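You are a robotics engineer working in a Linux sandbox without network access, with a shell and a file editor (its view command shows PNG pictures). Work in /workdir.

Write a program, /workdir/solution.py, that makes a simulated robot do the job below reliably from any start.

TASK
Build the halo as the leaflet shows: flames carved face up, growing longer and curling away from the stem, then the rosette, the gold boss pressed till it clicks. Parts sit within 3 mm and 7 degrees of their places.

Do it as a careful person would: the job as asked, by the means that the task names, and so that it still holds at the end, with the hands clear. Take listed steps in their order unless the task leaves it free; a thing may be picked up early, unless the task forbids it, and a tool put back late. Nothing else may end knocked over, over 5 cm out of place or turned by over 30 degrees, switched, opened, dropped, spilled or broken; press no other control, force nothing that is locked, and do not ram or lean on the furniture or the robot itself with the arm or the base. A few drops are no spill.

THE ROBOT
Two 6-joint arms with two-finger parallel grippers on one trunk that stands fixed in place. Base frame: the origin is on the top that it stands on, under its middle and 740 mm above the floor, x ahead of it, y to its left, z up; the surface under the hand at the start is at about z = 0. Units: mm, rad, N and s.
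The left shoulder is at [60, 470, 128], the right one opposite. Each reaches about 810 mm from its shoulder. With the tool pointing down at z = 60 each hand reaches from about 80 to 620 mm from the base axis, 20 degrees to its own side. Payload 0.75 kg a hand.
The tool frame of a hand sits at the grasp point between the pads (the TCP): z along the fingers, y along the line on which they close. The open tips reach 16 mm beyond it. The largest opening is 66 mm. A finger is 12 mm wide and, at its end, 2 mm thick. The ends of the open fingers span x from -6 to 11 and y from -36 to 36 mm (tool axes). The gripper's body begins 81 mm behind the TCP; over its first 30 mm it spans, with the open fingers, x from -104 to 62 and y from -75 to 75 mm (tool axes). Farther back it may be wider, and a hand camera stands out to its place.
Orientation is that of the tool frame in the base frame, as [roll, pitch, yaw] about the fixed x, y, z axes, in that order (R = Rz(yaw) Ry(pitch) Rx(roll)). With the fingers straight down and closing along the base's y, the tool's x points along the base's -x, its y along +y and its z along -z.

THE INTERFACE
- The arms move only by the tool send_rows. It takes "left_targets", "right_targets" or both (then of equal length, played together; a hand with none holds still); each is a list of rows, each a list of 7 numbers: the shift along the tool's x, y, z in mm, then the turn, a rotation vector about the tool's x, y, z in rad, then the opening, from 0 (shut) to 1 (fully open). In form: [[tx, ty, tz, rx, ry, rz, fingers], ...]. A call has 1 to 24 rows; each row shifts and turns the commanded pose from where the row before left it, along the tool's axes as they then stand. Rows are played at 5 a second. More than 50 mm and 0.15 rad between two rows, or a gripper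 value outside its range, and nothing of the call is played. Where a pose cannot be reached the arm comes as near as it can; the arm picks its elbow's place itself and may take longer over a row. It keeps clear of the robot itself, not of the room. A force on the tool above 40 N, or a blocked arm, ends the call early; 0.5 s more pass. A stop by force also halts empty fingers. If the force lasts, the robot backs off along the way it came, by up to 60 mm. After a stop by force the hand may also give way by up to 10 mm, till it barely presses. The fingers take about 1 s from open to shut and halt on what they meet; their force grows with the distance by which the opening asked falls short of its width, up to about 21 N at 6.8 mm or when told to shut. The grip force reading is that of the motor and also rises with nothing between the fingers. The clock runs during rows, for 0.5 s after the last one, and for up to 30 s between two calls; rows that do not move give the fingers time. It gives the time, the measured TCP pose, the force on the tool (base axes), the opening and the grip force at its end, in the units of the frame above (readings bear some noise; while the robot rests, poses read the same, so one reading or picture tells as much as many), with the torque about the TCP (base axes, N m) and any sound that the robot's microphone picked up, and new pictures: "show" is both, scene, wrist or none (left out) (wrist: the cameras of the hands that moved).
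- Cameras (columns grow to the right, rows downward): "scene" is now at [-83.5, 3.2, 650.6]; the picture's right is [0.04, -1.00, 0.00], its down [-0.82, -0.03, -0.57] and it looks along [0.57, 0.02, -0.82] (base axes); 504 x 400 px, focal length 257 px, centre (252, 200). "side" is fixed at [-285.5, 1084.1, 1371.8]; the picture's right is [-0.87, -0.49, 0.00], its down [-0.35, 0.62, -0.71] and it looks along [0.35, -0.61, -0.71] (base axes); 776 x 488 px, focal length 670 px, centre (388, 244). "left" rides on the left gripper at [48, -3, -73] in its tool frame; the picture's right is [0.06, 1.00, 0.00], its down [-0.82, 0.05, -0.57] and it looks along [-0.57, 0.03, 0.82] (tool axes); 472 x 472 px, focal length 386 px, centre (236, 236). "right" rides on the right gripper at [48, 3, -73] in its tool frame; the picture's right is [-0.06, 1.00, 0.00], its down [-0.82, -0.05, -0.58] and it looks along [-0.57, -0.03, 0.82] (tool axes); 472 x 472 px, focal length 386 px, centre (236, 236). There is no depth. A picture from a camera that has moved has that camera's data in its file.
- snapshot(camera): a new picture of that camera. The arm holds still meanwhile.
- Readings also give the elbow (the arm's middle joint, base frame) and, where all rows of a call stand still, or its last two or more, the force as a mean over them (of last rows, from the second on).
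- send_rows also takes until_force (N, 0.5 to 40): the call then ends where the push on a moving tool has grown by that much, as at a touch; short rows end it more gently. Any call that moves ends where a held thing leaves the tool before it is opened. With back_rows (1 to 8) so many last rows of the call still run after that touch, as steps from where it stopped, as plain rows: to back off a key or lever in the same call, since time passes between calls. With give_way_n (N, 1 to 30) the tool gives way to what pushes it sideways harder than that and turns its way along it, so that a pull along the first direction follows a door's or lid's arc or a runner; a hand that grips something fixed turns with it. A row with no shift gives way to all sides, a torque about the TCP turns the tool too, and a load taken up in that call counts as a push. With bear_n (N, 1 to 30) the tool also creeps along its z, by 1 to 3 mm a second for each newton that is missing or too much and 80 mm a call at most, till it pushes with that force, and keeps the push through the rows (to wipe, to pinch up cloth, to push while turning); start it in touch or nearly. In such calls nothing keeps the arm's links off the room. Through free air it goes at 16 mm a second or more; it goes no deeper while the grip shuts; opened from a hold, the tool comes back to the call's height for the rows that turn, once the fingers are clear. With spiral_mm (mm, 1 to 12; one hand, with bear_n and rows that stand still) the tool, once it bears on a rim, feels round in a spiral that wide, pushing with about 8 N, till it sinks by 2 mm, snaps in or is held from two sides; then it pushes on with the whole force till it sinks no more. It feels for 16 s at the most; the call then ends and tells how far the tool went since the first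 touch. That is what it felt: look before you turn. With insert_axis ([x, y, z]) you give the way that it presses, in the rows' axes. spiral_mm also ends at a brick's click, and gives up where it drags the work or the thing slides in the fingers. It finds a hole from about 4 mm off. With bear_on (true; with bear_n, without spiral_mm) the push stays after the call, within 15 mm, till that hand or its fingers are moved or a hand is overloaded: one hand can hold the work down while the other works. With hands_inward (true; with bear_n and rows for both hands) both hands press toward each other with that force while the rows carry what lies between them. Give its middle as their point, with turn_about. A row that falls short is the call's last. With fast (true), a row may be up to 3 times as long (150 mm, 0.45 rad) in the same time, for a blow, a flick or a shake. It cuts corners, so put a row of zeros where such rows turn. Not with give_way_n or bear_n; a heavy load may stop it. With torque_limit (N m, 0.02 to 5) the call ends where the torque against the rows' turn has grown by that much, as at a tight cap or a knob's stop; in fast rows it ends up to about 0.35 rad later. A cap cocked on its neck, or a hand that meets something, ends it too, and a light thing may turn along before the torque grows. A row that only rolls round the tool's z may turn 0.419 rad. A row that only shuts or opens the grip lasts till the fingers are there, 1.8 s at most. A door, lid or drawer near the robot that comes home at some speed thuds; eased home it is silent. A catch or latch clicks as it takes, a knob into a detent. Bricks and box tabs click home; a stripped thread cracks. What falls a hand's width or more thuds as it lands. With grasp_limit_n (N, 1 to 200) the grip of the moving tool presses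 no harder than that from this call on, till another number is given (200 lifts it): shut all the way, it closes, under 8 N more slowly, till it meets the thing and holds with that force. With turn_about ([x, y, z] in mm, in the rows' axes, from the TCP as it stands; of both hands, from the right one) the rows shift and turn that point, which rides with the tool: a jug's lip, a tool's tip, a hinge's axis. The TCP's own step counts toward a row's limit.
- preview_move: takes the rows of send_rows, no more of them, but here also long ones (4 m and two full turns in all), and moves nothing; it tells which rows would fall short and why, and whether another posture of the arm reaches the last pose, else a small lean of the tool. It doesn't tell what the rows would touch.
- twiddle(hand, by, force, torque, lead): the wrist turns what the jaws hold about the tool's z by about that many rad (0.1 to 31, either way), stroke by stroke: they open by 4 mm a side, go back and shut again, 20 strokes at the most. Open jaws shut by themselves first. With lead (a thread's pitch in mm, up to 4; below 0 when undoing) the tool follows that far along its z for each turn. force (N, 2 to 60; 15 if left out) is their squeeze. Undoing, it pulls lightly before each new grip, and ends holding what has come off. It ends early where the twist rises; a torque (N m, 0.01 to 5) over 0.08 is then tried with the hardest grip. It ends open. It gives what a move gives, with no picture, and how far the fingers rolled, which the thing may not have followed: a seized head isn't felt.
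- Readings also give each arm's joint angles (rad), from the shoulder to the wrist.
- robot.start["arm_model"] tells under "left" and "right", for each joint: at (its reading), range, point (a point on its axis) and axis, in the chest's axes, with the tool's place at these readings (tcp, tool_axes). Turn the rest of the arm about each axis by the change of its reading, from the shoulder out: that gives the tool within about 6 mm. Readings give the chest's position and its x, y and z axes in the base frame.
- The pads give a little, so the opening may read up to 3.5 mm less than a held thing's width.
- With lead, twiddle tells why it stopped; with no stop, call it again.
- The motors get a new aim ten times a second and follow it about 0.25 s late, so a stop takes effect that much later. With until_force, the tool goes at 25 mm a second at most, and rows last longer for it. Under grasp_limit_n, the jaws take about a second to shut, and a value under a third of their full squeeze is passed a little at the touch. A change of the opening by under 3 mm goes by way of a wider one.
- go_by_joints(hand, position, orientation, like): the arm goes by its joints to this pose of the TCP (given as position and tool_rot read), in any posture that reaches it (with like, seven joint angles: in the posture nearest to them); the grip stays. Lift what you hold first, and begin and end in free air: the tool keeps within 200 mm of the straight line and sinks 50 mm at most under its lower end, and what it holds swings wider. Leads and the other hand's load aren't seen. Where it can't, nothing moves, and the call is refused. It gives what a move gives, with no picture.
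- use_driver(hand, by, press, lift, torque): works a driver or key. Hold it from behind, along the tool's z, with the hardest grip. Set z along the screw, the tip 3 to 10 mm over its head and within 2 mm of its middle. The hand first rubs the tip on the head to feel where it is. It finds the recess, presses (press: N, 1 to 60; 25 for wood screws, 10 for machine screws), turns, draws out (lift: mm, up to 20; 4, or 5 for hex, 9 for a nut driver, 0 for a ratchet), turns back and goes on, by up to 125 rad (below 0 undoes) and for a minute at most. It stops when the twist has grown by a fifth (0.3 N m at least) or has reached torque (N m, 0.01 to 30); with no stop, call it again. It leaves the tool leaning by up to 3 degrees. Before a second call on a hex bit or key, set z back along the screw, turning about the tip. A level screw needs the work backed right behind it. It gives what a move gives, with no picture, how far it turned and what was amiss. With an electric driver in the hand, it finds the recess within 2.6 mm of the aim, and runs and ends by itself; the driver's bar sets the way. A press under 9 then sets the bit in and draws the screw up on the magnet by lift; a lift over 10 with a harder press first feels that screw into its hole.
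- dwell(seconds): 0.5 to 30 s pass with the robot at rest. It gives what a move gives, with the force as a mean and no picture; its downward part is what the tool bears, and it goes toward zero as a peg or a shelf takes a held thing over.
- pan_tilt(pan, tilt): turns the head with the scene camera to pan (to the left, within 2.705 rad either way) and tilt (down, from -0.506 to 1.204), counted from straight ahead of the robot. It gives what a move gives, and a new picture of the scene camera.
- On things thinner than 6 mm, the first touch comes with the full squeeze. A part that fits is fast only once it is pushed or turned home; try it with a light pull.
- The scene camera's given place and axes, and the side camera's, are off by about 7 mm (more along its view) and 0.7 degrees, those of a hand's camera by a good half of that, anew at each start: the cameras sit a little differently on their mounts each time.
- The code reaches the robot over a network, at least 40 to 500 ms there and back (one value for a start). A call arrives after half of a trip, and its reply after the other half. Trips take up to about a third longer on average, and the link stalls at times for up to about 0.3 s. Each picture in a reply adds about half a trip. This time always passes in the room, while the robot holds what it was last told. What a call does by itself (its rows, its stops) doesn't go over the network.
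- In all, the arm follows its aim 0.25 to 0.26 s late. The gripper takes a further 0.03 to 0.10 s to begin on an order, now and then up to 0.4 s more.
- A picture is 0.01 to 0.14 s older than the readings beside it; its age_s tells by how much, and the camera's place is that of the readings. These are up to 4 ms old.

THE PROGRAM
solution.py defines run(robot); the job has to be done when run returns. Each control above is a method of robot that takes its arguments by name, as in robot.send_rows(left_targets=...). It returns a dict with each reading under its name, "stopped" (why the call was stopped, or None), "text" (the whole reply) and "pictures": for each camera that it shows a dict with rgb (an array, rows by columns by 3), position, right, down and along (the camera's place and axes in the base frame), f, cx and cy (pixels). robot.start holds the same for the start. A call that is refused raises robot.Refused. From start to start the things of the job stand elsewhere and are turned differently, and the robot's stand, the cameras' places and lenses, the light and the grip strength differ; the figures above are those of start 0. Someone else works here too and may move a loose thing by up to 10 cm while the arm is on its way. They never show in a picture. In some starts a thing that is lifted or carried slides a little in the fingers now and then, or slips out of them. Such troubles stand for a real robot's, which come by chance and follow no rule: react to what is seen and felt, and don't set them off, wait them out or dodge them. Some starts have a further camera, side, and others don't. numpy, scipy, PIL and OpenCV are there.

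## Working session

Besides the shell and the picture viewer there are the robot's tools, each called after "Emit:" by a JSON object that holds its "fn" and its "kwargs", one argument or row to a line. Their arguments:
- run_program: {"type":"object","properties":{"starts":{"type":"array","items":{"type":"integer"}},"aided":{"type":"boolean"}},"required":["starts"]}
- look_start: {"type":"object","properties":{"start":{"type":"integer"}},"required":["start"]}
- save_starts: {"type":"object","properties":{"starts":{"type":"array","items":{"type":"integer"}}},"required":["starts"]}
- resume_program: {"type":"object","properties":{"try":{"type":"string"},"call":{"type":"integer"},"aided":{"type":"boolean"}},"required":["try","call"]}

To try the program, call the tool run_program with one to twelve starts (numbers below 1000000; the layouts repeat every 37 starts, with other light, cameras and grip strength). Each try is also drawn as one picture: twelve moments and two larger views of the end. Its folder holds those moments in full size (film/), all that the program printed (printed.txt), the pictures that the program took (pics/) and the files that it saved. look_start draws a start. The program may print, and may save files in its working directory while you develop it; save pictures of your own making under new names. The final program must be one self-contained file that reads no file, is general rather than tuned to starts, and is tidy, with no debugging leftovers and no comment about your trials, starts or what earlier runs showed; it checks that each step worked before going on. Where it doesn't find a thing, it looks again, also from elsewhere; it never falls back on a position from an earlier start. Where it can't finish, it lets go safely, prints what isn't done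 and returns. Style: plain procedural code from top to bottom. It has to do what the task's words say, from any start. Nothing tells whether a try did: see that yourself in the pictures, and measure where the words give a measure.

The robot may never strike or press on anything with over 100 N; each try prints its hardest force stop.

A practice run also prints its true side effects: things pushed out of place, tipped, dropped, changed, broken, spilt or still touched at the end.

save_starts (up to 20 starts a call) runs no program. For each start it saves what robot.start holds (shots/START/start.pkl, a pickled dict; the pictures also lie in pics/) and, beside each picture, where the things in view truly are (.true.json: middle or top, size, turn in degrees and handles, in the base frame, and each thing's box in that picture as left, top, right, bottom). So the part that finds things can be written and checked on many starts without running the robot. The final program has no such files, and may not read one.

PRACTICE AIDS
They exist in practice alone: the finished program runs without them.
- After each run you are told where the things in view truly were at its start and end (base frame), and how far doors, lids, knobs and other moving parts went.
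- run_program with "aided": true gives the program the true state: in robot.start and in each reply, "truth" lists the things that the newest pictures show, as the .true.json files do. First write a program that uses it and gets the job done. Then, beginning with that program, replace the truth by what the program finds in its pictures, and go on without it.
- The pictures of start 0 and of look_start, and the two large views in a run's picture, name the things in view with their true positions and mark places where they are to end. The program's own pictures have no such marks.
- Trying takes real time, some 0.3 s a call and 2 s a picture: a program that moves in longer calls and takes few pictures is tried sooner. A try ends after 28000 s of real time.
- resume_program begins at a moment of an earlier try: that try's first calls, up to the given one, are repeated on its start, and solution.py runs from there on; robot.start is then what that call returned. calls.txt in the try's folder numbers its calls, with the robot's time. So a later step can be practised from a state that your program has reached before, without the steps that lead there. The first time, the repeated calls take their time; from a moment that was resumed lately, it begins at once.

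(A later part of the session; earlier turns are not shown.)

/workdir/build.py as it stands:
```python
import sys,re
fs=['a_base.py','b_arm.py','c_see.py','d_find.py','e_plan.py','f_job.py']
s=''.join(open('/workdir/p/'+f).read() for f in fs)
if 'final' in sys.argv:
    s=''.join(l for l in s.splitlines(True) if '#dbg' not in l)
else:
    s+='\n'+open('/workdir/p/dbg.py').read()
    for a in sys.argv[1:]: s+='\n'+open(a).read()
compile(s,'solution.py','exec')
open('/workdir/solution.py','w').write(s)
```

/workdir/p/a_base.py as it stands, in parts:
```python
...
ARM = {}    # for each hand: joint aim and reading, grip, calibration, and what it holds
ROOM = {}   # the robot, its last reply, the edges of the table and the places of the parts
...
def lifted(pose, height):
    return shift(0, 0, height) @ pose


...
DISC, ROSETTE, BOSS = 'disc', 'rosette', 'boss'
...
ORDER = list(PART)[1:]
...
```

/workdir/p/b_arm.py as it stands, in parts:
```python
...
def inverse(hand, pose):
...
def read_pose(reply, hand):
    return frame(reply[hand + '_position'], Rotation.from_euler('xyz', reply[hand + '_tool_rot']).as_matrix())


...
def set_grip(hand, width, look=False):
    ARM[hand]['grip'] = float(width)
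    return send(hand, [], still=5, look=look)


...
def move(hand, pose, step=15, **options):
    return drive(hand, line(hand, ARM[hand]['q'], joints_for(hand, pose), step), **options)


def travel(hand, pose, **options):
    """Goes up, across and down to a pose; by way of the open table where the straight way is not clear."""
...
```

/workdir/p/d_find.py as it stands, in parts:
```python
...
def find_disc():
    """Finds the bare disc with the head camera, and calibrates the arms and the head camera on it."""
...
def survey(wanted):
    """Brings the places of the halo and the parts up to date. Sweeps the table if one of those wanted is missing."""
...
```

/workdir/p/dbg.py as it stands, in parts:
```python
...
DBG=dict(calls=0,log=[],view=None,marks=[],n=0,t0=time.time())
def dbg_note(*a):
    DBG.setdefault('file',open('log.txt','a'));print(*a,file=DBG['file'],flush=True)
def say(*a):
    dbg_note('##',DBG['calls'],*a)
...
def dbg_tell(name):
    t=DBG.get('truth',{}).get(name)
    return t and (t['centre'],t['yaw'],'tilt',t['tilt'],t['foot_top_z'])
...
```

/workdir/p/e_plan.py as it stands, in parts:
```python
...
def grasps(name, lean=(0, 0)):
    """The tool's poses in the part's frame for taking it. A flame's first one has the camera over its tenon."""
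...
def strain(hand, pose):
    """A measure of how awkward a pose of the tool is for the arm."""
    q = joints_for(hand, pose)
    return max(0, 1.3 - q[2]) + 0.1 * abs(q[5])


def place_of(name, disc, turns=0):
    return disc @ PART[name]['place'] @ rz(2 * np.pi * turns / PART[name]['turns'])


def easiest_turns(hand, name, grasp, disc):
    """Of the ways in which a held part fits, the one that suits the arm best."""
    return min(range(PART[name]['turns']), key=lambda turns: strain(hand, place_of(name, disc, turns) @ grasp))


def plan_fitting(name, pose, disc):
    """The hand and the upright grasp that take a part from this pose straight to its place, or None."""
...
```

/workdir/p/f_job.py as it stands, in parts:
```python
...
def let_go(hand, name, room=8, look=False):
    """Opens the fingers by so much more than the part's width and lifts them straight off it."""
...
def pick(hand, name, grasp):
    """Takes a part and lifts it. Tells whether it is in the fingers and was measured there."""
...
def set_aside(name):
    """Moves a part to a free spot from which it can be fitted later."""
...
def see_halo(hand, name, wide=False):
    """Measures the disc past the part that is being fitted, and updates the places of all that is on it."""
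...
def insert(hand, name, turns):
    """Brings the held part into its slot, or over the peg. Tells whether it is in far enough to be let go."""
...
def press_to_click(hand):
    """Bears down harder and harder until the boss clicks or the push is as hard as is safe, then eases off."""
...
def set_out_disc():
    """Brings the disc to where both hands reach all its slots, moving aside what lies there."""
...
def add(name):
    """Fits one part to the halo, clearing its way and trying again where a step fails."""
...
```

View /workdir/v/a.png

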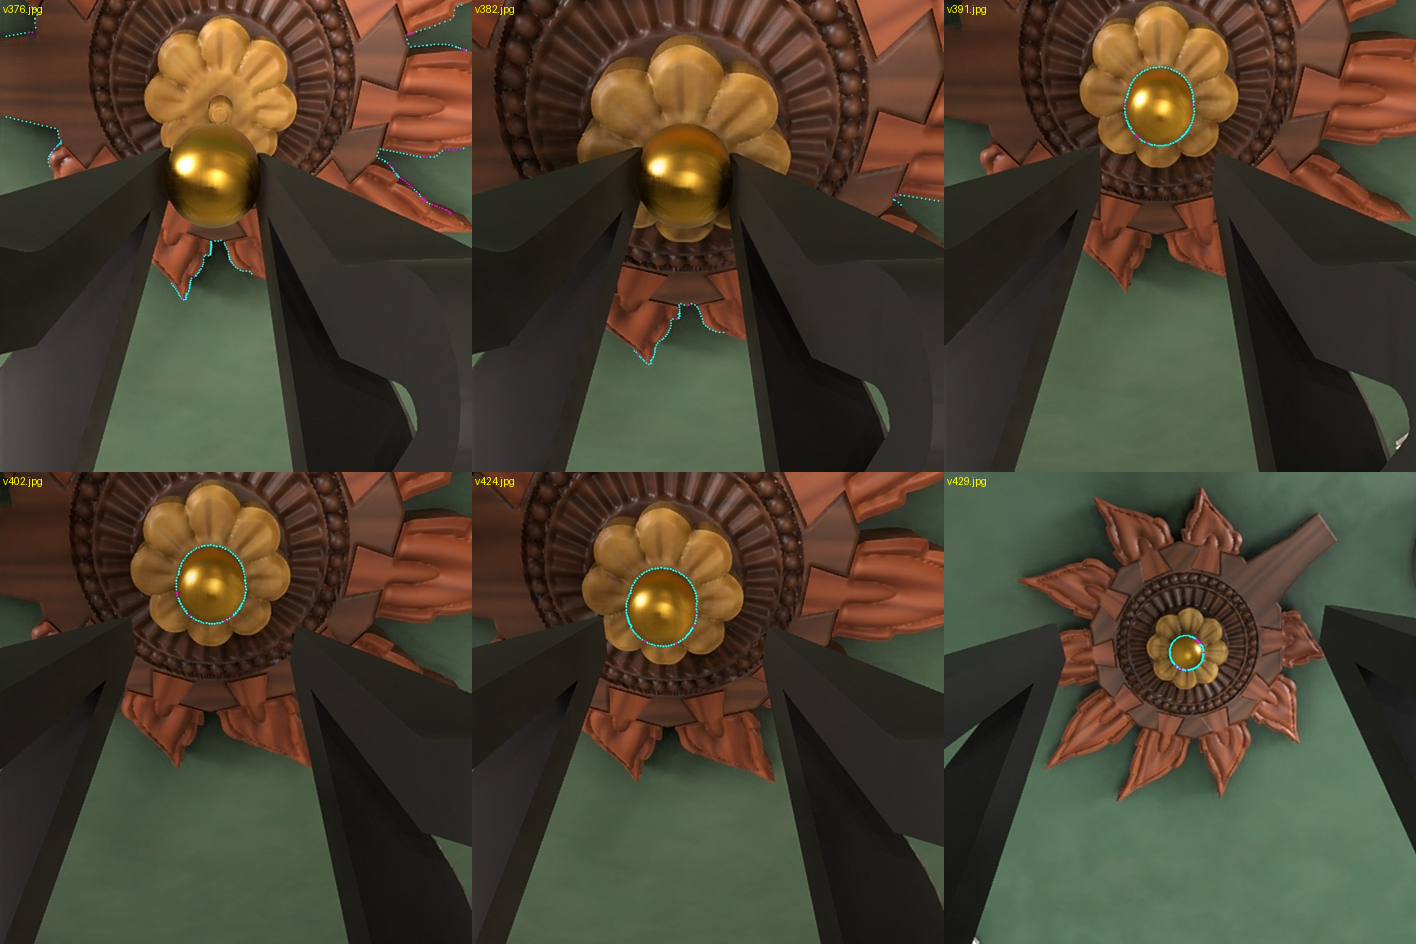

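```bash
cd /workdir && cat > e9.py <<'EOF'
_dbg_call=dbg_call
BASEKEYS=None
def dbg_call(hand,r,complete):
    global BASEKEYS
    _dbg_call(hand,r,complete)
    if BASEKEYS is None: BASEKEYS=set(r)|set(ROOM['robot'].start)
    if set(r)-BASEKEYS: dbg_note('## NEWKEYS',{k:r[k] for k in set(r)-BASEKEYS})
    if DBG.get('full'): open('full.txt','a').write('--- %d\n%s\n'%(DBG['calls'],r['text']))
def pull(hand):
    disc=ROOM['at'][DISC]
    grasp=min(grasps(BOSS),key=lambda g:strain(hand,place_of(BOSS,disc)@g))
    pose=place_of(BOSS,disc)@grasp
    ARM[hand]['grip']=40
    travel(hand,lifted(pose,30),look=True,still=4);see_halo(hand,BOSS)
    pose=place_of(BOSS,ROOM['at'][DISC])@grasp
    move(hand,lifted(pose,1),6);set_grip(hand,0)
    for k in (6,12,18):
        move(hand,lifted(pose,k),3,look=True,still=3);say('pull',k,dbg_tell(BOSS),dbg_tell(DISC))
    move(hand,lifted(pose,0),3,look=True,still=3);say('down',dbg_tell(BOSS),dbg_tell(DISC))
    return pose
def build():
    if not (find_disc() and survey([ROSETTE,BOSS]) and set_out_disc()): return ORDER
    add(ROSETTE)
    DBG['full']=1
    survey([BOSS]);disc=ROOM['at'][DISC]
    for _ in range(3):
        plan=plan_fitting(BOSS,ROOM['at'][BOSS],disc)
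        if plan: break
        set_aside(BOSS);survey([BOSS])
    hand=plan[0]
    pick(hand,BOSS,plan[1])
    turns=easiest_turns(hand,BOSS,ARM[hand]['grasp'],ROOM['at'][DISC])
    insert(hand,BOSS,turns);say('inserted',dbg_tell(BOSS))
    let_go(hand,BOSS,5,look=True)
    pull(hand)
    press_to_click(hand)
    let_go(hand,BOSS,5,look=True)
    pull(hand)
    r=ROOM['robot'].send_rows(**{hand+'_targets':[[0,0,0,0,0,0,0]]*15},bear_n=30,show='wrist');dbg_call(hand,r,True)
    r=ROOM['robot'].send_rows(**{hand+'_targets':[[0,0,-8,0,0,0,0.6]]*6},show='wrist');dbg_call(hand,r,True)
    ARM[hand]['hold']=None;ARM[hand]['q']=ARM[hand]['aim']=inverse(hand,read_pose(r,hand))
    return []
EOF
python3 build.py e9.py
```

```text
(no output)
```

Emit:
{"fn": "run_program", "kwargs": {
  "starts": [0,6],
  "aided": true
}}

```text
start 0: the program ran to its end; ended at 510 s after 151 calls; force stops 0; side effects: none; picture: runs/026_start0/film.png
truly, at the start (base frame, mm): halo disc middle [376.0, -36.0, 19.0], turned -89.0 degrees; crown flame middle [186.0, -173.0, 8.0], turned -125.0 degrees; left long flame middle [385.0, 131.0, 8.0], turned 155.0 degrees; right long flame middle [543.0, -360.0, 8.0], turned -121.0 degrees; left medium flame middle [147.0, 108.0, 8.0], turned 78.0 degrees; right medium flame middle [210.0, 351.0, 8.0], turned -70.0 degrees; left short flame middle [346.0, -247.0, 8.0], turned 21.0 degrees; right short flame middle [413.0, 258.0, 8.0], turned 99.0 degrees; left tiny flame middle [228.0, 92.0, 8.0], turned -72.0 degrees; right tiny flame middle [357.0, -359.0, 8.0], turned 19.0 degrees; lotus rosette middle [232.0, -43.0, 7.0], turned 48.0 degrees; gold boss middle [439.0, 322.0, 9.0], turned -112.0 degrees; lantern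 roof middle [365.0, 545.0, 32.0], turned -90.0 degrees; bud finial middle [240.0, 450.0, 21.0], turned -90.0 degrees; battery candle middle [240.0, 650.0, 31.0], turned -90.0 degrees; lantern base middle [335.0, 790.0, 20.0], turned -90.0 degrees
truly, at the end (base frame, mm): halo disc middle [173.0, -14.0, 19.0], turned -75.0 degrees; crown flame middle [186.0, -173.0, 8.0], turned -125.0 degrees; left long flame middle [385.0, 131.0, 8.0], turned 155.0 degrees; right long flame middle [543.0, -360.0, 8.0], turned -121.0 degrees; left medium flame middle [147.0, 108.0, 8.0], turned 78.0 degrees; right medium flame middle [210.0, 351.0, 8.0], turned -70.0 degrees; left short flame middle [346.0, -247.0, 8.0], turned 21.0 degrees; right short flame middle [413.0, 258.0, 8.0], turned 99.0 degrees; left tiny flame middle [291.0, 192.0, 8.0], turned -50.0 degrees; right tiny flame middle [357.0, -359.0, 8.0], turned 19.0 degrees; lotus rosette middle [198.0, -7.0, 23.0], turned 150.0 degrees; gold boss middle [198.0, -8.0, 38.0], turned -162.0 degrees; bud finial middle [240.0, 450.0, 21.0], turned -90.0 degrees; lantern roof middle [365.0, 545.0, 32.0], turned -90.0 degrees; battery candle middle [240.0, 650.0, 31.0], turned -90.0 degrees; lantern base middle [335.0, 790.0, 20.0], turned -90.0 degrees
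The halo is built and the boss has clicked.

start 6: the program ran to its end; ended at 553 s after 165 calls; force stops 0; side effects: none; picture: runs/026_start6/film.png
truly, at the start (base frame, mm): halo disc middle [363.0, -49.0, 19.0], turned 137.0 degrees; crown flame middle [446.0, -379.0, 8.0], turned -19.0 degrees; left long flame middle [385.0, 171.0, 8.0], turned -90.0 degrees; right long flame middle [600.0, -271.0, 8.0], turned -9.0 degrees; left medium flame middle [405.0, 271.0, 8.0], turned -154.0 degrees; right medium flame middle [188.0, 79.0, 8.0], turned -169.0 degrees; left short flame middle [191.0, -340.0, 8.0], turned 67.0 degrees; right short flame middle [203.0, 347.0, 8.0], turned 7.0 degrees; left tiny flame middle [88.0, 146.0, 8.0], turned 170.0 degrees; right tiny flame middle [99.0, -229.0, 8.0], turned 170.0 degrees; lotus rosette middle [176.0, -107.0, 7.0], turned -143.0 degrees; gold boss middle [491.0, 298.0, 9.0], turned -177.0 degrees; halo leaflet middle [596.0, -10.0, 133.0], turned -89.0 degrees
truly, at the end (base frame, mm): halo disc middle [180.0, -20.0, 19.0], turned -74.0 degrees; crown flame middle [446.0, -379.0, 8.0], turned -19.0 degrees; left long flame middle [385.0, 171.0, 8.0], turned -90.0 degrees; right long flame middle [600.0, -271.0, 8.0], turned -9.0 degrees; left medium flame middle [405.0, 271.0, 8.0], turned -154.0 degrees; right medium flame middle [297.0, 185.0, 8.0], turned -52.0 degrees; left short flame middle [191.0, -340.0, 8.0], turned 67.0 degrees; right short flame middle [203.0, 347.0, 8.0], turned 7.0 degrees; left tiny flame middle [88.0, 146.0, 8.0], turned 170.0 degrees; right tiny flame middle [99.0, -229.0, 8.0], turned 170.0 degrees; lotus rosette middle [205.0, -12.0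, 23.0], turned -119.0 degrees; gold boss middle [205.0, -13.0, 38.0], turned 133.0 degrees; bud finial middle [240.0, 450.0, 21.0], turned -90.0 degrees; lantern roof middle [365.0, 545.0, 32.0], turned -90.0 degrees; battery candle middle [240.0, 650.0, 31.0], turned -90.0 degrees; lantern base middle [335.0, 790.0, 20.0], turned -90.0 degrees
The halo is built and the boss has clicked.
```

```bash
cd /workdir; for s in 0 6; do sed -n '/insert boss/,$p' runs/026_start$s/log.txt | grep -v "miss\|like\|found\|head\|TRUE" | cut -c1-200; cut -d: -f1 runs/026_start$s/full.txt | grep -v "^---" | sort | uniq -c; done; tail -22 runs/026_start0/full.txt
```

```text
## 117 insert boss left
118 l t428 [201.3  -6.4  74.7] F [-2.1, 8.5, -1.0] op 20.9 P   
## NEWKEYS {'right_mean force': [2.04, 0.16, 0.28], 'left_mean force': [-1.78, 7.94, 0.1]}
   hold 64 0.98 [0.1 -0.2 0.4 | 0.0 0.1 1.5] vs grasp [1.7 -1.5 -0.1 | 0.0 -0.0 -1.1]
   halo 188 0.94 [-0.1 0.3 1.1 | -0.1 0.1 -0.0] [201.0 -7.1 -0.0 | -0.1 0.1 13.7]
119 l t430 [200.   -5.5  50.4] F [0.3, -1.7, 4.4] op 20.9    
120 l t434 [200.8  -6.7  47.6] F [-0.5, -0.4, 1.4] op 20.9    
   off 0 L [1.3 -1.5 15.1 | -0.2 -0.4 -0.2] out 1.8 bias [ 0.1  1.  -1.5] grasp [1.7 -1.5 -0.1 | 0.0 -0.0 -1.1]
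121 l t437 [201.8  -5.2  45.6] F [-0.7, 3.8, 1.0] op 20.9    
   off 1 L [0.8 0.4 13.0 | -0.1 -0.4 -0.3] out 0.6 bias [-0.3  1.1 -2. ] grasp [1.7 -1.5 -0.1 | 0.0 -0.0 -1.1]
122 l t442 [201.4  -3.6  41.1] F [-3.5, 9.3, 0.0] op 20.9 P   
   tipping 63 0.97 vs grasp [1.7 -1.6 -0.1 | -0.0 -0.1 -0.8]
   halo 144 0.97 [-0.3 1.4 0.1 | 0.2 0.0 -0.0] [200.3 -5.8 0.0 | 0.2 0.0 13.7]
   off 2 P [1.3 0.2 8.7 | -0.2 -0.3 0.5] out 1.1 bias [-0.3  1.1 -2. ] grasp [1.7 -1.6 -0.1 | -0.0 -0.1 -0.8]
123 l t446 [200.1  -3.3  39.3] F [0.7, -2.6, 3.3] op 20.9 P   
   tipping 64 0.98 vs grasp [1.5 -1.5 -0.1 | 0.1 2.2 -1.0]
   halo 151 0.93 [0.2 -1.6 -0.0 | -0.0 0.0 0.0] [200.9 -7.3 -0.0 | -0.0 0.0 13.8]
   off 3 P [-1.0 0.4 6.9 | -0.1 1.9 -0.5] out -1.1 bias [-0.2  0.8 -2. ] grasp [1.5 -1.5 -0.1 | 0.1 2.2 -1.0]
124 l t450 [200.8  -4.8  30.8] F [2.9, -8.9, -1.5] op 20.9 P   
## NEWKEYS {'heard': 'snap'}
   tipping 60 0.8 vs grasp [1.5 -1.6 -0.1 | 0.0 1.9 -1.0]
   halo 117 0.98 [0.1 1.1 -0.1 | -0.0 0.0 0.4] [200.8 -6.2 -0.1 | -0.0 -0.0 14.2]
   off 4 P [1.5 -0.9 -1.6 | -0.0 -0.0 -0.5] out 1.8 bias [-0.2  0.8 -2. ] grasp [1.5 -1.6 -0.1 | 0.0 1.9 -1.0]
## 124 inserted ([199.0, -4.0, 38.0], -163.0, 'tilt', 2, [29.0, 47.0])
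125 l t452 [200.7  -4.6  30.9] F [1.9, -6.7, -1.9] op 27.7    
## NEWKEYS {'right_mean force': [0.98, 0.36, -0.13], 'left_mean force': [1.82, -7.01, -1.54]}
126 l t455 [200.9  -3.5  72.4] F [0.2, 0.3, -5.5] op 27.7 P   
## NEWKEYS {'right_mean force': [0.95, -0.04, 0.03], 'left_mean force': [0.2, -1.11, -6.63]}
127 l t457 [200.5  -5.3  61.3] F [-3.6, 13.5, -2.5] op 40.0 P   
## NEWKEYS {'right_mean force': [0.7, 0.45, -0.05], 'left_mean force': [-3.47, 13.41, -1.75]}
   halo 214 0.93 [0.1 0.0 0.1 | -0.1 0.0 0.1] [200.9 -6.1 0.0 | -0.1 0.0 14.3]
128 l t460 [200.6  -7.   32.4] F [-0.3, -2.1, 4.7] op 40.0    
## NEWKEYS {'right_mean force': [0.88, 0.33, 0.12], 'left_mean force': [0.23, -2.62, 4.43]}
129 l t462 [200.8  -6.8  32.2] F [-0.5, 0.1, 5.8] op 20.9    
## NEWKEYS {'right_mean force': [0.72, 0.36, -0.05], 'left_mean force': [-0.04, -0.05, 5.19]}
130 l t463 [201.2  -4.8  34.9] F [-0.1, -0.4, -7.9] op 20.9 P   
## NEWKEYS {'right_mean force': [0.82, 0.18, -0.25], 'left_mean force': [0.45, -2.24, -7.65]}
## 130 pull 6 ([199.0, -3.0, 41.0], -163.0, 'tilt', 1, [32.0, 49.0]) ([174.0, -9.0, 22.0], -76.0, 'tilt', 1, [2.0, 42.0])
131 l t466 [200.6  -4.5  39.6] F [1.8, -0.7, -8.7] op 20.9 P   
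## NEWKEYS {'right_mean force': [0.87, 0.25, -0.2], 'left_mean force': [0.61, -1.53, -8.23]}
## 131 pull 12 ([198.0, -2.0, 45.0], -163.0, 'tilt', 1, [37.0, 54.0]) ([173.0, -8.0, 26.0], -76.0, 'tilt', 1, [6.0, 47.0])
132 l t468 [200.4  -5.4  45.4] F [1.1, -1.8, -8.2] op 20.9 P   
## NEWKEYS {'right_mean force': [0.87, 0.35, -0.12], 'left_mean force': [0.44, -1.02, -8.7]}
## 132 pull 18 ([198.0, -3.0, 51.0], -163.0, 'tilt', 1, [42.0, 60.0]) ([173.0, -9.0, 32.0], -76.0, 'tilt', 1, [12.0, 52.0])
133 l t470 [200.2  -6.5  32.2] F [0.4, -2.2, 10.0] op 20.9 P   
## NEWKEYS {'right_mean force': [0.33, -0.02, 0.03], 'left_mean force': [0.72, -3.4, 10.1]}
## 133 down ([198.0, -4.0, 38.0], -163.0, 'tilt', 0, [29.0, 46.0]) ([173.0, -11.0, 19.0], -75.0, 'tilt', 0, [0.0, 38.0])
134 l t472 [200.4  -7.6  30.6] F [0.9, -5.5, 13.7] op 21.1    
## NEWKEYS {'right_mean force': [0.54, 0.16, 0.15], 'left_mean force': [1.28, -5.16, 13.42]}
## 134 bear 6 False [200.4  -7.6  30.6] [0.9, -5.5, 13.7]
135 l t474 [200.5  -8.1  30.6] F [-0.8, 4.9, 16.8] op 21.1    
## NEWKEYS {'right_mean force': [0.75, 0.12, -0.36], 'left_mean force': [-0.93, 2.45, 18.52]}
## 135 bear 12 False [200.5  -8.1  30.6] [-0.8, 4.9, 16.8]
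136 l t476 [201.   -9.3  30.5] F [-2.0, 1.9, 25.1] op 21.1    
## NEWKEYS {'right_mean force': [0.52, 0.09, -0.06], 'left_mean force': [-1.19, 2.51, 25.16]}
## 136 bear 18 False [201.   -9.3  30.5] [-2.0, 1.9, 25.1]
137 l t478 [201.7 -11.4  30.3] F [-1.5, 1.8, 33.6] op 21.1    
## NEWKEYS {'right_mean force': [0.45, -0.09, 0.14], 'left_mean force': [-0.63, 1.94, 32.49]}
## 137 bear 24 False [201.7 -11.4  30.3] [-1.5, 1.8, 33.6]
138 l t479 [200.6  -7.8  30.4] F [-2.4, 10.6, 1.6] op 21.1    
## NEWKEYS {'heard': 'pop', 'right_mean force': [0.34, 0.15, 0.04], 'left_mean force': [-2.46, 10.55, 1.68]}
139 l t481 [200.5  -7.7  29.7] F [-1.1, 5.1, 2.1] op 27.8    
## NEWKEYS {'right_mean force': [0.27, 0.13, -0.01], 'left_mean force': [-1.35, 5.29, 2.33]}
140 l t484 [200.3  -7.3  71.4] F [-0.2, -3.2, -6.0] op 28.1 P   
## NEWKEYS {'right_mean force': [0.49, 0.32, -0.07], 'left_mean force': [0.18, -1.34, -6.21]}
141 l t486 [200.1  -6.1  61.8] F [1.4, -2.0, 4.5] op 39.8 P   
## NEWKEYS {'right_mean force': [0.52, 0.35, -0.05], 'left_mean force': [0.77, -2.33, 4.09]}
   halo 211 0.94 [-1.1 -0.0 -0.1 | -0.0 0.0 0.8] [199.8 -6.4 -0.1 | -0.0 0.0 15.1]
142 l t489 [200.2  -7.2  33.3] F [0.4, -2.3, 3.8] op 39.8    
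## NEWKEYS {'right_mean force': [0.24, 0.28, -0.02], 'left_mean force': [0.82, -2.55, 4.06]}
143 l t491 [200.4  -7.1  31.8] F [0.9, -0.1, 6.6] op 21.0    
## NEWKEYS {'heard': 'snap', 'right_mean force': [0.44, 0.11, 0.04], 'left_mean force': [0.18, -0.42, 5.64]}
144 l t493 [200.2  -5.2  33.2] F [1.6, -3.8, -8.0] op 21.0 P   
## NEWKEYS {'right_mean force': [0.27, 0.01, -0.18], 'left_mean force': [0.73, -2.27, -8.4]}
## 144 pull 6 ([198.0, -3.0, 39.0], -162.0, 'tilt', 0, [31.0, 48.0]) ([173.0, -10.0, 20.0], -75.0, 'tilt', 0, [1.0, 40.0])
145 l t495 [199.8  -4.7  38.5] F [0.6, -1.8, -8.7] op 21.0 P   
## NEWKEYS {'right_mean force': [0.47, -0.15, 0.16], 'left_mean force': [0.81, -1.35, -9.12]}
## 145 pull 12 ([198.0, -3.0, 45.0], -162.0, 'tilt', 1, [36.0, 53.0]) ([173.0, -9.0, 26.0], -75.0, 'tilt', 1, [6.0, 46.0])
146 l t497 [199.6  -5.4  44.7] F [-0.1, -1.0, -8.7] op 21.0 P   
## NEWKEYS {'right_mean force': [0.0, 0.19, 0.08], 'left_mean force': [0.62, -2.45, -8.47]}
## 146 pull 18 ([197.0, -3.0, 51.0], -162.0, 'tilt', 1, [42.0, 59.0]) ([172.0, -10.0, 32.0], -75.0, 'tilt', 1, [12.0, 52.0])
147 l t499 [200.   -6.6  31.6] F [2.5, -5.8, 9.2] op 21.0 P   
## NEWKEYS {'right_mean force': [0.13, 0.1, 0.01], 'left_mean force': [1.36, -5.57, 8.63]}
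## 147 down ([198.0, -5.0, 38.0], -162.0, 'tilt', 0, [29.0, 46.0]) ([173.0, -11.0, 19.0], -75.0, 'tilt', 0, [0.0, 38.0])
148 l t503 [200.3  -7.5  32. ] F [-2.4, 3.9, 31.1] op 20.9 P   
## NEWKEYS {'right_mean force': [0.24, 0.1, -0.05], 'left_mean force': [-1.24, 1.76, 27.71]}
149 l t505 [200.3  -7.5  32. ] F [-0.6, 1.9, -6.4] op 39.8 P   
150 l t510 [316.8 450.6 212.4] F [7.5, -1.0, 1.5] op 0.0    
## 150 END real 486 s cpu 78 s
     39 chest axes
     39 chest position
     39 head pan, tilt
      3 heard
     37 left joints allow a turn about the tool's z of
     39 left_elbow
     39 left_grip_force
     39 left_joint angles
     29 left_mean force
     39 left_opening
     39 left_position
     39 left_tool_rot
     39 left_torque
     39 left_wrist_force
      1 right joints allow a turn about the tool's z of
     39 right_elbow
     39 right_grip_force
     39 right_joint angles
     29 right_mean force
     39 right_opening
     39 right_position
     39 right_tool_rot
     39 right_torque
     39 right_wrist_force
     39 time
## 130 insert boss left
131 l t467 [201.9 -12.   77. ] F [-0.8, 6.9, 0.0] op 20.9 P   
## NEWKEYS {'left_mean force': [-2.05, 7.61, -0.03], 'right_mean force': [3.27, 0.41, -0.16]}
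   hold 69 0.97 [0.4 -0.3 -0.5 | -0.4 0.1 -0.2] vs grasp [1.5 -2.2 -0.9 | -0.4 0.3 -1.1]
   halo 156 0.94 [-0.7 0.0 -0.7 | 0.0 0.0 -0.0] [201.5 -13.4 -0.1 | 0.0 0.0 15.6]
132 l t469 [203.2 -10.4  50.8] F [1.0, -1.8, 4.3] op 20.7    
133 l t473 [203.9 -11.4  48.6] F [1.6, -1.8, 0.3] op 20.7    
   off 0 L [2.0 0.9 15.3 | -0.3 -0.6 0.0] out 1.3 bias [-1.   0.4 -1.7] grasp [1.5 -2.2 -0.9 | -0.4 0.3 -1.1]
134 l t476 [202.3 -10.2  48.7] F [-3.2, 11.2, -1.3] op 20.7    
   off 1 L [0.0 0.7 15.4 | -0.1 -0.2 -0.1] out -0.3 bias [-1.3  0.1 -3.4] grasp [1.5 -2.2 -0.9 | -0.4 0.3 -1.1]
135 l t482 [201.5 -11.2  41.7] F [-0.5, 1.4, 1.4] op 20.7 P   
   tipping 20 0.26 vs grasp [2.0 -2.2 -0.8 | -0.5 -4.7 -1.0]
   hold 67 0.97 [-1.7 1.0 -0.2 | 0.2 -0.2 1.6] vs grasp [-0.1 -1.2 -1.0 | -0.1 0.1 0.5]
   halo 136 0.99 [0.1 0.1 0.0 | 0.1 -0.0 0.0] [201.5 -13.2 -0.1 | 0.1 -0.0 15.6]
   off 2 P [-0.9 0.9 8.1 | -0.0 -0.8 1.4] out -1.2 bias [-1.3  0.1 -3.4] grasp [-0.1 -1.2 -1.0 | -0.1 0.1 0.5]
136 l t486 [201.1 -11.9  39.6] F [-1.1, 6.2, 0.2] op 20.7 P   
   tipping 61 0.88 vs grasp [-0.2 -1.2 -1.0 | 0.1 0.9 0.4]
   halo 134 0.99 [-0.2 0.9 0.1 | 0.1 -0.0 0.3] [201.1 -12.4 0.0 | 0.1 -0.0 15.9]
   off 3 P [0.3 -0.6 6.2 | 0.0 0.4 -0.5] out 0.6 bias [-1.3  0.1 -3.4] grasp [-0.2 -1.2 -1.0 | 0.1 0.9 0.4]
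137 l t489 [201.8 -12.   34.1] F [2.7, -8.8, 1.4] op 20.7 P   
## NEWKEYS {'heard': 'snap'}
   tipping 69 1.0 vs grasp [-0.3 -1.2 -1.0 | 0.1 2.1 0.3]
   halo 124 0.99 [0.5 -0.2 -0.2 | 0.1 -0.0 -0.1] [201.6 -12.5 -0.1 | 0.1 -0.0 15.8]
   off 4 P [0.1 -0.2 0.5 | -0.2 0.9 -0.0] out 0.2 bias [-1.3  0.1 -3.4] grasp [-0.3 -1.2 -1.0 | 0.1 2.1 0.3]
## 137 inserted ([205.0, -12.0, 38.0], 132.0, 'tilt', 0, [29.0, 46.0])
138 l t492 [201.7 -10.1  32.7] F [2.9, -8.5, -0.1] op 27.8    
## NEWKEYS {'left_mean force': [2.27, -8.47, 0.52], 'right_mean force': [1.46, 0.59, -0.13]}
139 l t494 [200.7  -9.7  76.7] F [0.7, -2.3, -5.5] op 27.8 P   
## NEWKEYS {'left_mean force': [0.32, -2.09, -5.64], 'right_mean force': [0.63, 0.14, -0.26]}
140 l t497 [201.3 -14.9  65.3] F [0.1, -0.2, 3.5] op 39.9 P   
## NEWKEYS {'left_mean force': [0.52, -0.42, 3.63], 'right_mean force': [0.99, 0.25, -0.3]}
   halo 185 0.98 [-0.3 0.2 0.0 | 0.1 0.0 0.0] [201.2 -12.4 -0.1 | 0.1 0.0 15.8]
141 l t499 [199.8 -11.7  33.2] F [0.2, -1.2, 2.9] op 39.9    
## NEWKEYS {'left_mean force': [0.49, -1.47, 3.97], 'right_mean force': [1.03, 0.16, -0.39]}
142 l t501 [200.4 -11.4  32.7] F [-0.3, 2.6, 4.0] op 20.7    
## NEWKEYS {'left_mean force': [-0.3, 2.51, 3.78], 'right_mean force': [0.93, 0.04, -0.17]}
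143 l t503 [199.9 -10.1  35.8] F [-3.4, 11.1, -3.7] op 20.7 P   
## NEWKEYS {'left_mean force': [-3.44, 12.33, -2.56], 'right_mean force': [1.02, 0.16, 0.26]}
## 143 pull 6 ([203.0, -11.0, 41.0], 132.0, 'tilt', 1, [32.0, 50.0]) ([178.0, -18.0, 22.0], -75.0, 'tilt', 1, [2.0, 42.0])
144 l t506 [199.4 -10.4  39.6] F [0.5, -2.4, -8.8] op 20.7 P   
## NEWKEYS {'left_mean force': [0.58, -2.85, -8.49], 'right_mean force': [0.75, 0.06, 0.2]}
## 144 pull 12 ([203.0, -11.0, 45.0], 132.0, 'tilt', 1, [36.0, 53.0]) ([178.0, -18.0, 26.0], -75.0, 'tilt', 1, [6.0, 46.0])
145 l t508 [200.3 -10.5  46.1] F [1.1, -2.5, -7.4] op 20.7 P   
## NEWKEYS {'left_mean force': [0.46, -2.71, -7.75], 'right_mean force': [0.54, 0.14, -0.05]}
## 145 pull 18 ([204.0, -11.0, 51.0], 132.0, 'tilt', 1, [43.0, 60.0]) ([179.0, -18.0, 33.0], -75.0, 'tilt', 1, [13.0, 52.0])
146 l t510 [201.5 -12.3  32.6] F [0.3, -1.0, 6.0] op 20.7 P   
## NEWKEYS {'left_mean force': [0.22, -0.28, 4.26], 'right_mean force': [0.55, 0.23, -0.1]}
## 146 down ([205.0, -13.0, 38.0], 132.0, 'tilt', 0, [29.0, 46.0]) ([180.0, -19.0, 19.0], -75.0, 'tilt', 0, [0.0, 38.0])
147 l t512 [202.  -12.8  31.6] F [1.1, -3.7, 13.6] op 20.7    
## NEWKEYS {'left_mean force': [0.76, -2.69, 13.68], 'right_mean force': [0.54, 0.3, -0.25]}
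## 147 bear 6 False [202.  -12.8  31.6] [1.1, -3.7, 13.6]
148 l t514 [202.1 -13.7  29.6] F [1.0, -2.2, 16.5] op 20.8    
## NEWKEYS {'left_mean force': [0.32, -2.16, 16.59], 'right_mean force': [0.7, 0.09, 0.26]}
## 148 bear 12 False [202.1 -13.7  29.6] [1.0, -2.2, 16.5]
149 l t516 [202.3 -14.1  29.5] F [-0.5, 1.0, 23.0] op 20.8    
## NEWKEYS {'left_mean force': [-0.73, 2.11, 23.39], 'right_mean force': [0.29, -0.13, -0.06]}
## 149 bear 18 False [202.3 -14.1  29.5] [-0.5, 1.0, 23.0]
150 l t518 [202.6 -15.   29.2] F [-3.0, 8.8, 29.0] op 20.8    
## NEWKEYS {'left_mean force': [-2.96, 8.62, 28.85], 'right_mean force': [0.57, -0.01, -0.2]}
## 150 bear 24 False [202.6 -15.   29.2] [-3.0, 8.8, 29.0]
151 l t520 [203.3 -16.9  29.3] F [-1.8, 5.0, 36.5] op 20.8    
## NEWKEYS {'left_mean force': [-2.18, 4.63, 36.84], 'right_mean force': [0.58, 0.29, 0.23]}
## 151 bear 30 False [203.3 -16.9  29.3] [-1.8, 5.0, 36.5]
152 l t522 [201.   -9.5  29.6] F [-2.6, 8.8, 0.1] op 20.8    
## NEWKEYS {'left_mean force': [-2.49, 8.77, 0.14], 'right_mean force': [0.36, -0.03, -0.2], 'heard': 'pop'}
153 l t524 [201.5  -9.4  29.5] F [-0.2, -0.2, 2.6] op 27.6    
## NEWKEYS {'left_mean force': [-0.59, 2.14, 1.77], 'right_mean force': [0.39, 0.3, 0.04]}
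154 l t526 [200.3  -7.9  73.4] F [-0.2, -1.9, -5.7] op 27.6 P   
## NEWKEYS {'left_mean force': [0.6, -2.36, -5.33], 'right_mean force': [0.9, -0.2, 0.23]}
155 l t529 [202.7 -15.7  66. ] F [-1.3, 4.9, 1.3] op 39.3 P   
## NEWKEYS {'left_mean force': [-1.63, 5.48, 1.43], 'right_mean force': [0.33, -0.28, 0.07]}
   halo 186 0.96 [0.2 2.7 0.0 | 0.1 0.0 1.1] [200.6 -9.7 -0.1 | 0.1 0.0 16.9]
156 l t532 [200.7  -9.   34.3] F [0.6, -0.7, 3.9] op 39.3    
## NEWKEYS {'left_mean force': [0.55, -1.29, 3.99], 'right_mean force': [0.54, 0.12, 0.01]}
157 l t534 [200.4  -8.8  33.1] F [-0.7, 1.6, 5.0] op 20.5    
## NEWKEYS {'left_mean force': [-0.13, 1.7, 4.58], 'right_mean force': [0.42, 0.09, -0.11], 'heard': 'snap'}
158 l t535 [200.3  -7.2  34.8] F [-1.7, 9.5, -1.1] op 20.5 P   
## NEWKEYS {'left_mean force': [-2.48, 11.12, -2.4], 'right_mean force': [0.43, 0.28, -0.03]}
## 158 pull 6 ([204.0, -7.0, 39.0], 132.0, 'tilt', 1, [31.0, 48.0]) ([178.0, -14.0, 21.0], -74.0, 'tilt', 1, [1.0, 40.0])
159 l t538 [200.5  -6.9  41.4] F [1.2, -1.8, -7.6] op 20.5 P   
## NEWKEYS {'left_mean force': [0.82, -2.67, -8.63], 'right_mean force': [0.27, -0.05, 0.0]}
## 159 pull 12 ([204.0, -7.0, 46.0], 132.0, 'tilt', 1, [37.0, 54.0]) ([179.0, -14.0, 27.0], -74.0, 'tilt', 1, [7.0, 47.0])
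160 l t540 [199.9  -7.9  47.4] F [0.9, -3.3, -7.3] op 20.5 P   
## NEWKEYS {'left_mean force': [0.85, -2.79, -7.84], 'right_mean force': [0.09, 0.06, -0.18]}
## 160 pull 18 ([203.0, -8.0, 52.0], 132.0, 'tilt', 1, [43.0, 61.0]) ([178.0, -15.0, 33.0], -74.0, 'tilt', 1, [13.0, 53.0])
161 l t542 [200.1  -8.5  33.2] F [0.8, -2.2, 9.9] op 20.5 P   
## NEWKEYS {'left_mean force': [0.91, -3.01, 9.11], 'right_mean force': [0.31, -0.11, 0.02]}
## 161 down ([203.0, -8.0, 38.0], 132.0, 'tilt', 0, [29.0, 46.0]) ([178.0, -16.0, 19.0], -74.0, 'tilt', 0, [0.0, 38.0])
162 l t546 [200.6  -8.4  33.1] F [-0.9, 4.1, 30.2] op 20.4 P   
## NEWKEYS {'left_mean force': [-1.24, 2.94, 26.82], 'right_mean force': [0.17, 0.11, -0.03]}
163 l t548 [200.6  -8.4  33.1] F [0.0, -1.2, -5.1] op 39.8 P   
164 l t553 [314.9 450.2 217. ] F [7.4, -0.6, 3.9] op 0.0    
## 164 END real 495 s cpu 74 s
     40 chest axes
     40 chest position
     40 head pan, tilt
      3 heard
     38 left joints allow a turn about the tool's z of
     40 left_elbow
     40 left_grip_force
     40 left_joint angles
     30 left_mean force
     40 left_opening
     40 left_position
     40 left_tool_rot
     40 left_torque
     40 left_wrist_force
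      1 right joints allow a turn about the tool's z of
     40 right_elbow
     40 right_grip_force
     40 right_joint angles
     30 right_mean force
     40 right_opening
     40 right_position
     40 right_tool_rot
     40 right_torque
     40 right_wrist_force
     40 time
--- 150
time: 509.9
left_position: [324.3, 457.7, 227.8]
left_tool_rot: [3.11, 0.014, 3.081]
left_wrist_force: [7.5, -1.0, 1.5]
left_torque: [-0.08, -0.33, -0.02]
left_opening: 0.0
left_grip_force: 15.8
left_joint angles: [0.07, -0.321, 0.0, 1.904, -0.031, 1.545, 0.009]
left_elbow: [23.6, 475.0, 433.5]
right_position: [318.1, -457.0, 225.8]
right_tool_rot: [-3.094, -0.012, -3.112]
right_wrist_force: [0.1, -0.7, 1.1]
right_torque: [-0.05, 0.0, 0.01]
right_opening: 57.4
right_grip_force: 0.2
right_joint angles: [0.087, -0.323, 0.0, 1.915, -0.047, 1.566, 0.056]
right_elbow: [20.2, -474.8, 431.9]
left joints allow a turn about the tool's z of: [2.967, -2.967]
chest position: [-0.2, 0.1, 128.1]
chest axes: [[1.0, 0.0, 0.0], [0.0, 1.0, 0.0], [0.0, 0.0, 1.0]]
head pan, tilt: [0.0, 1.098]
```

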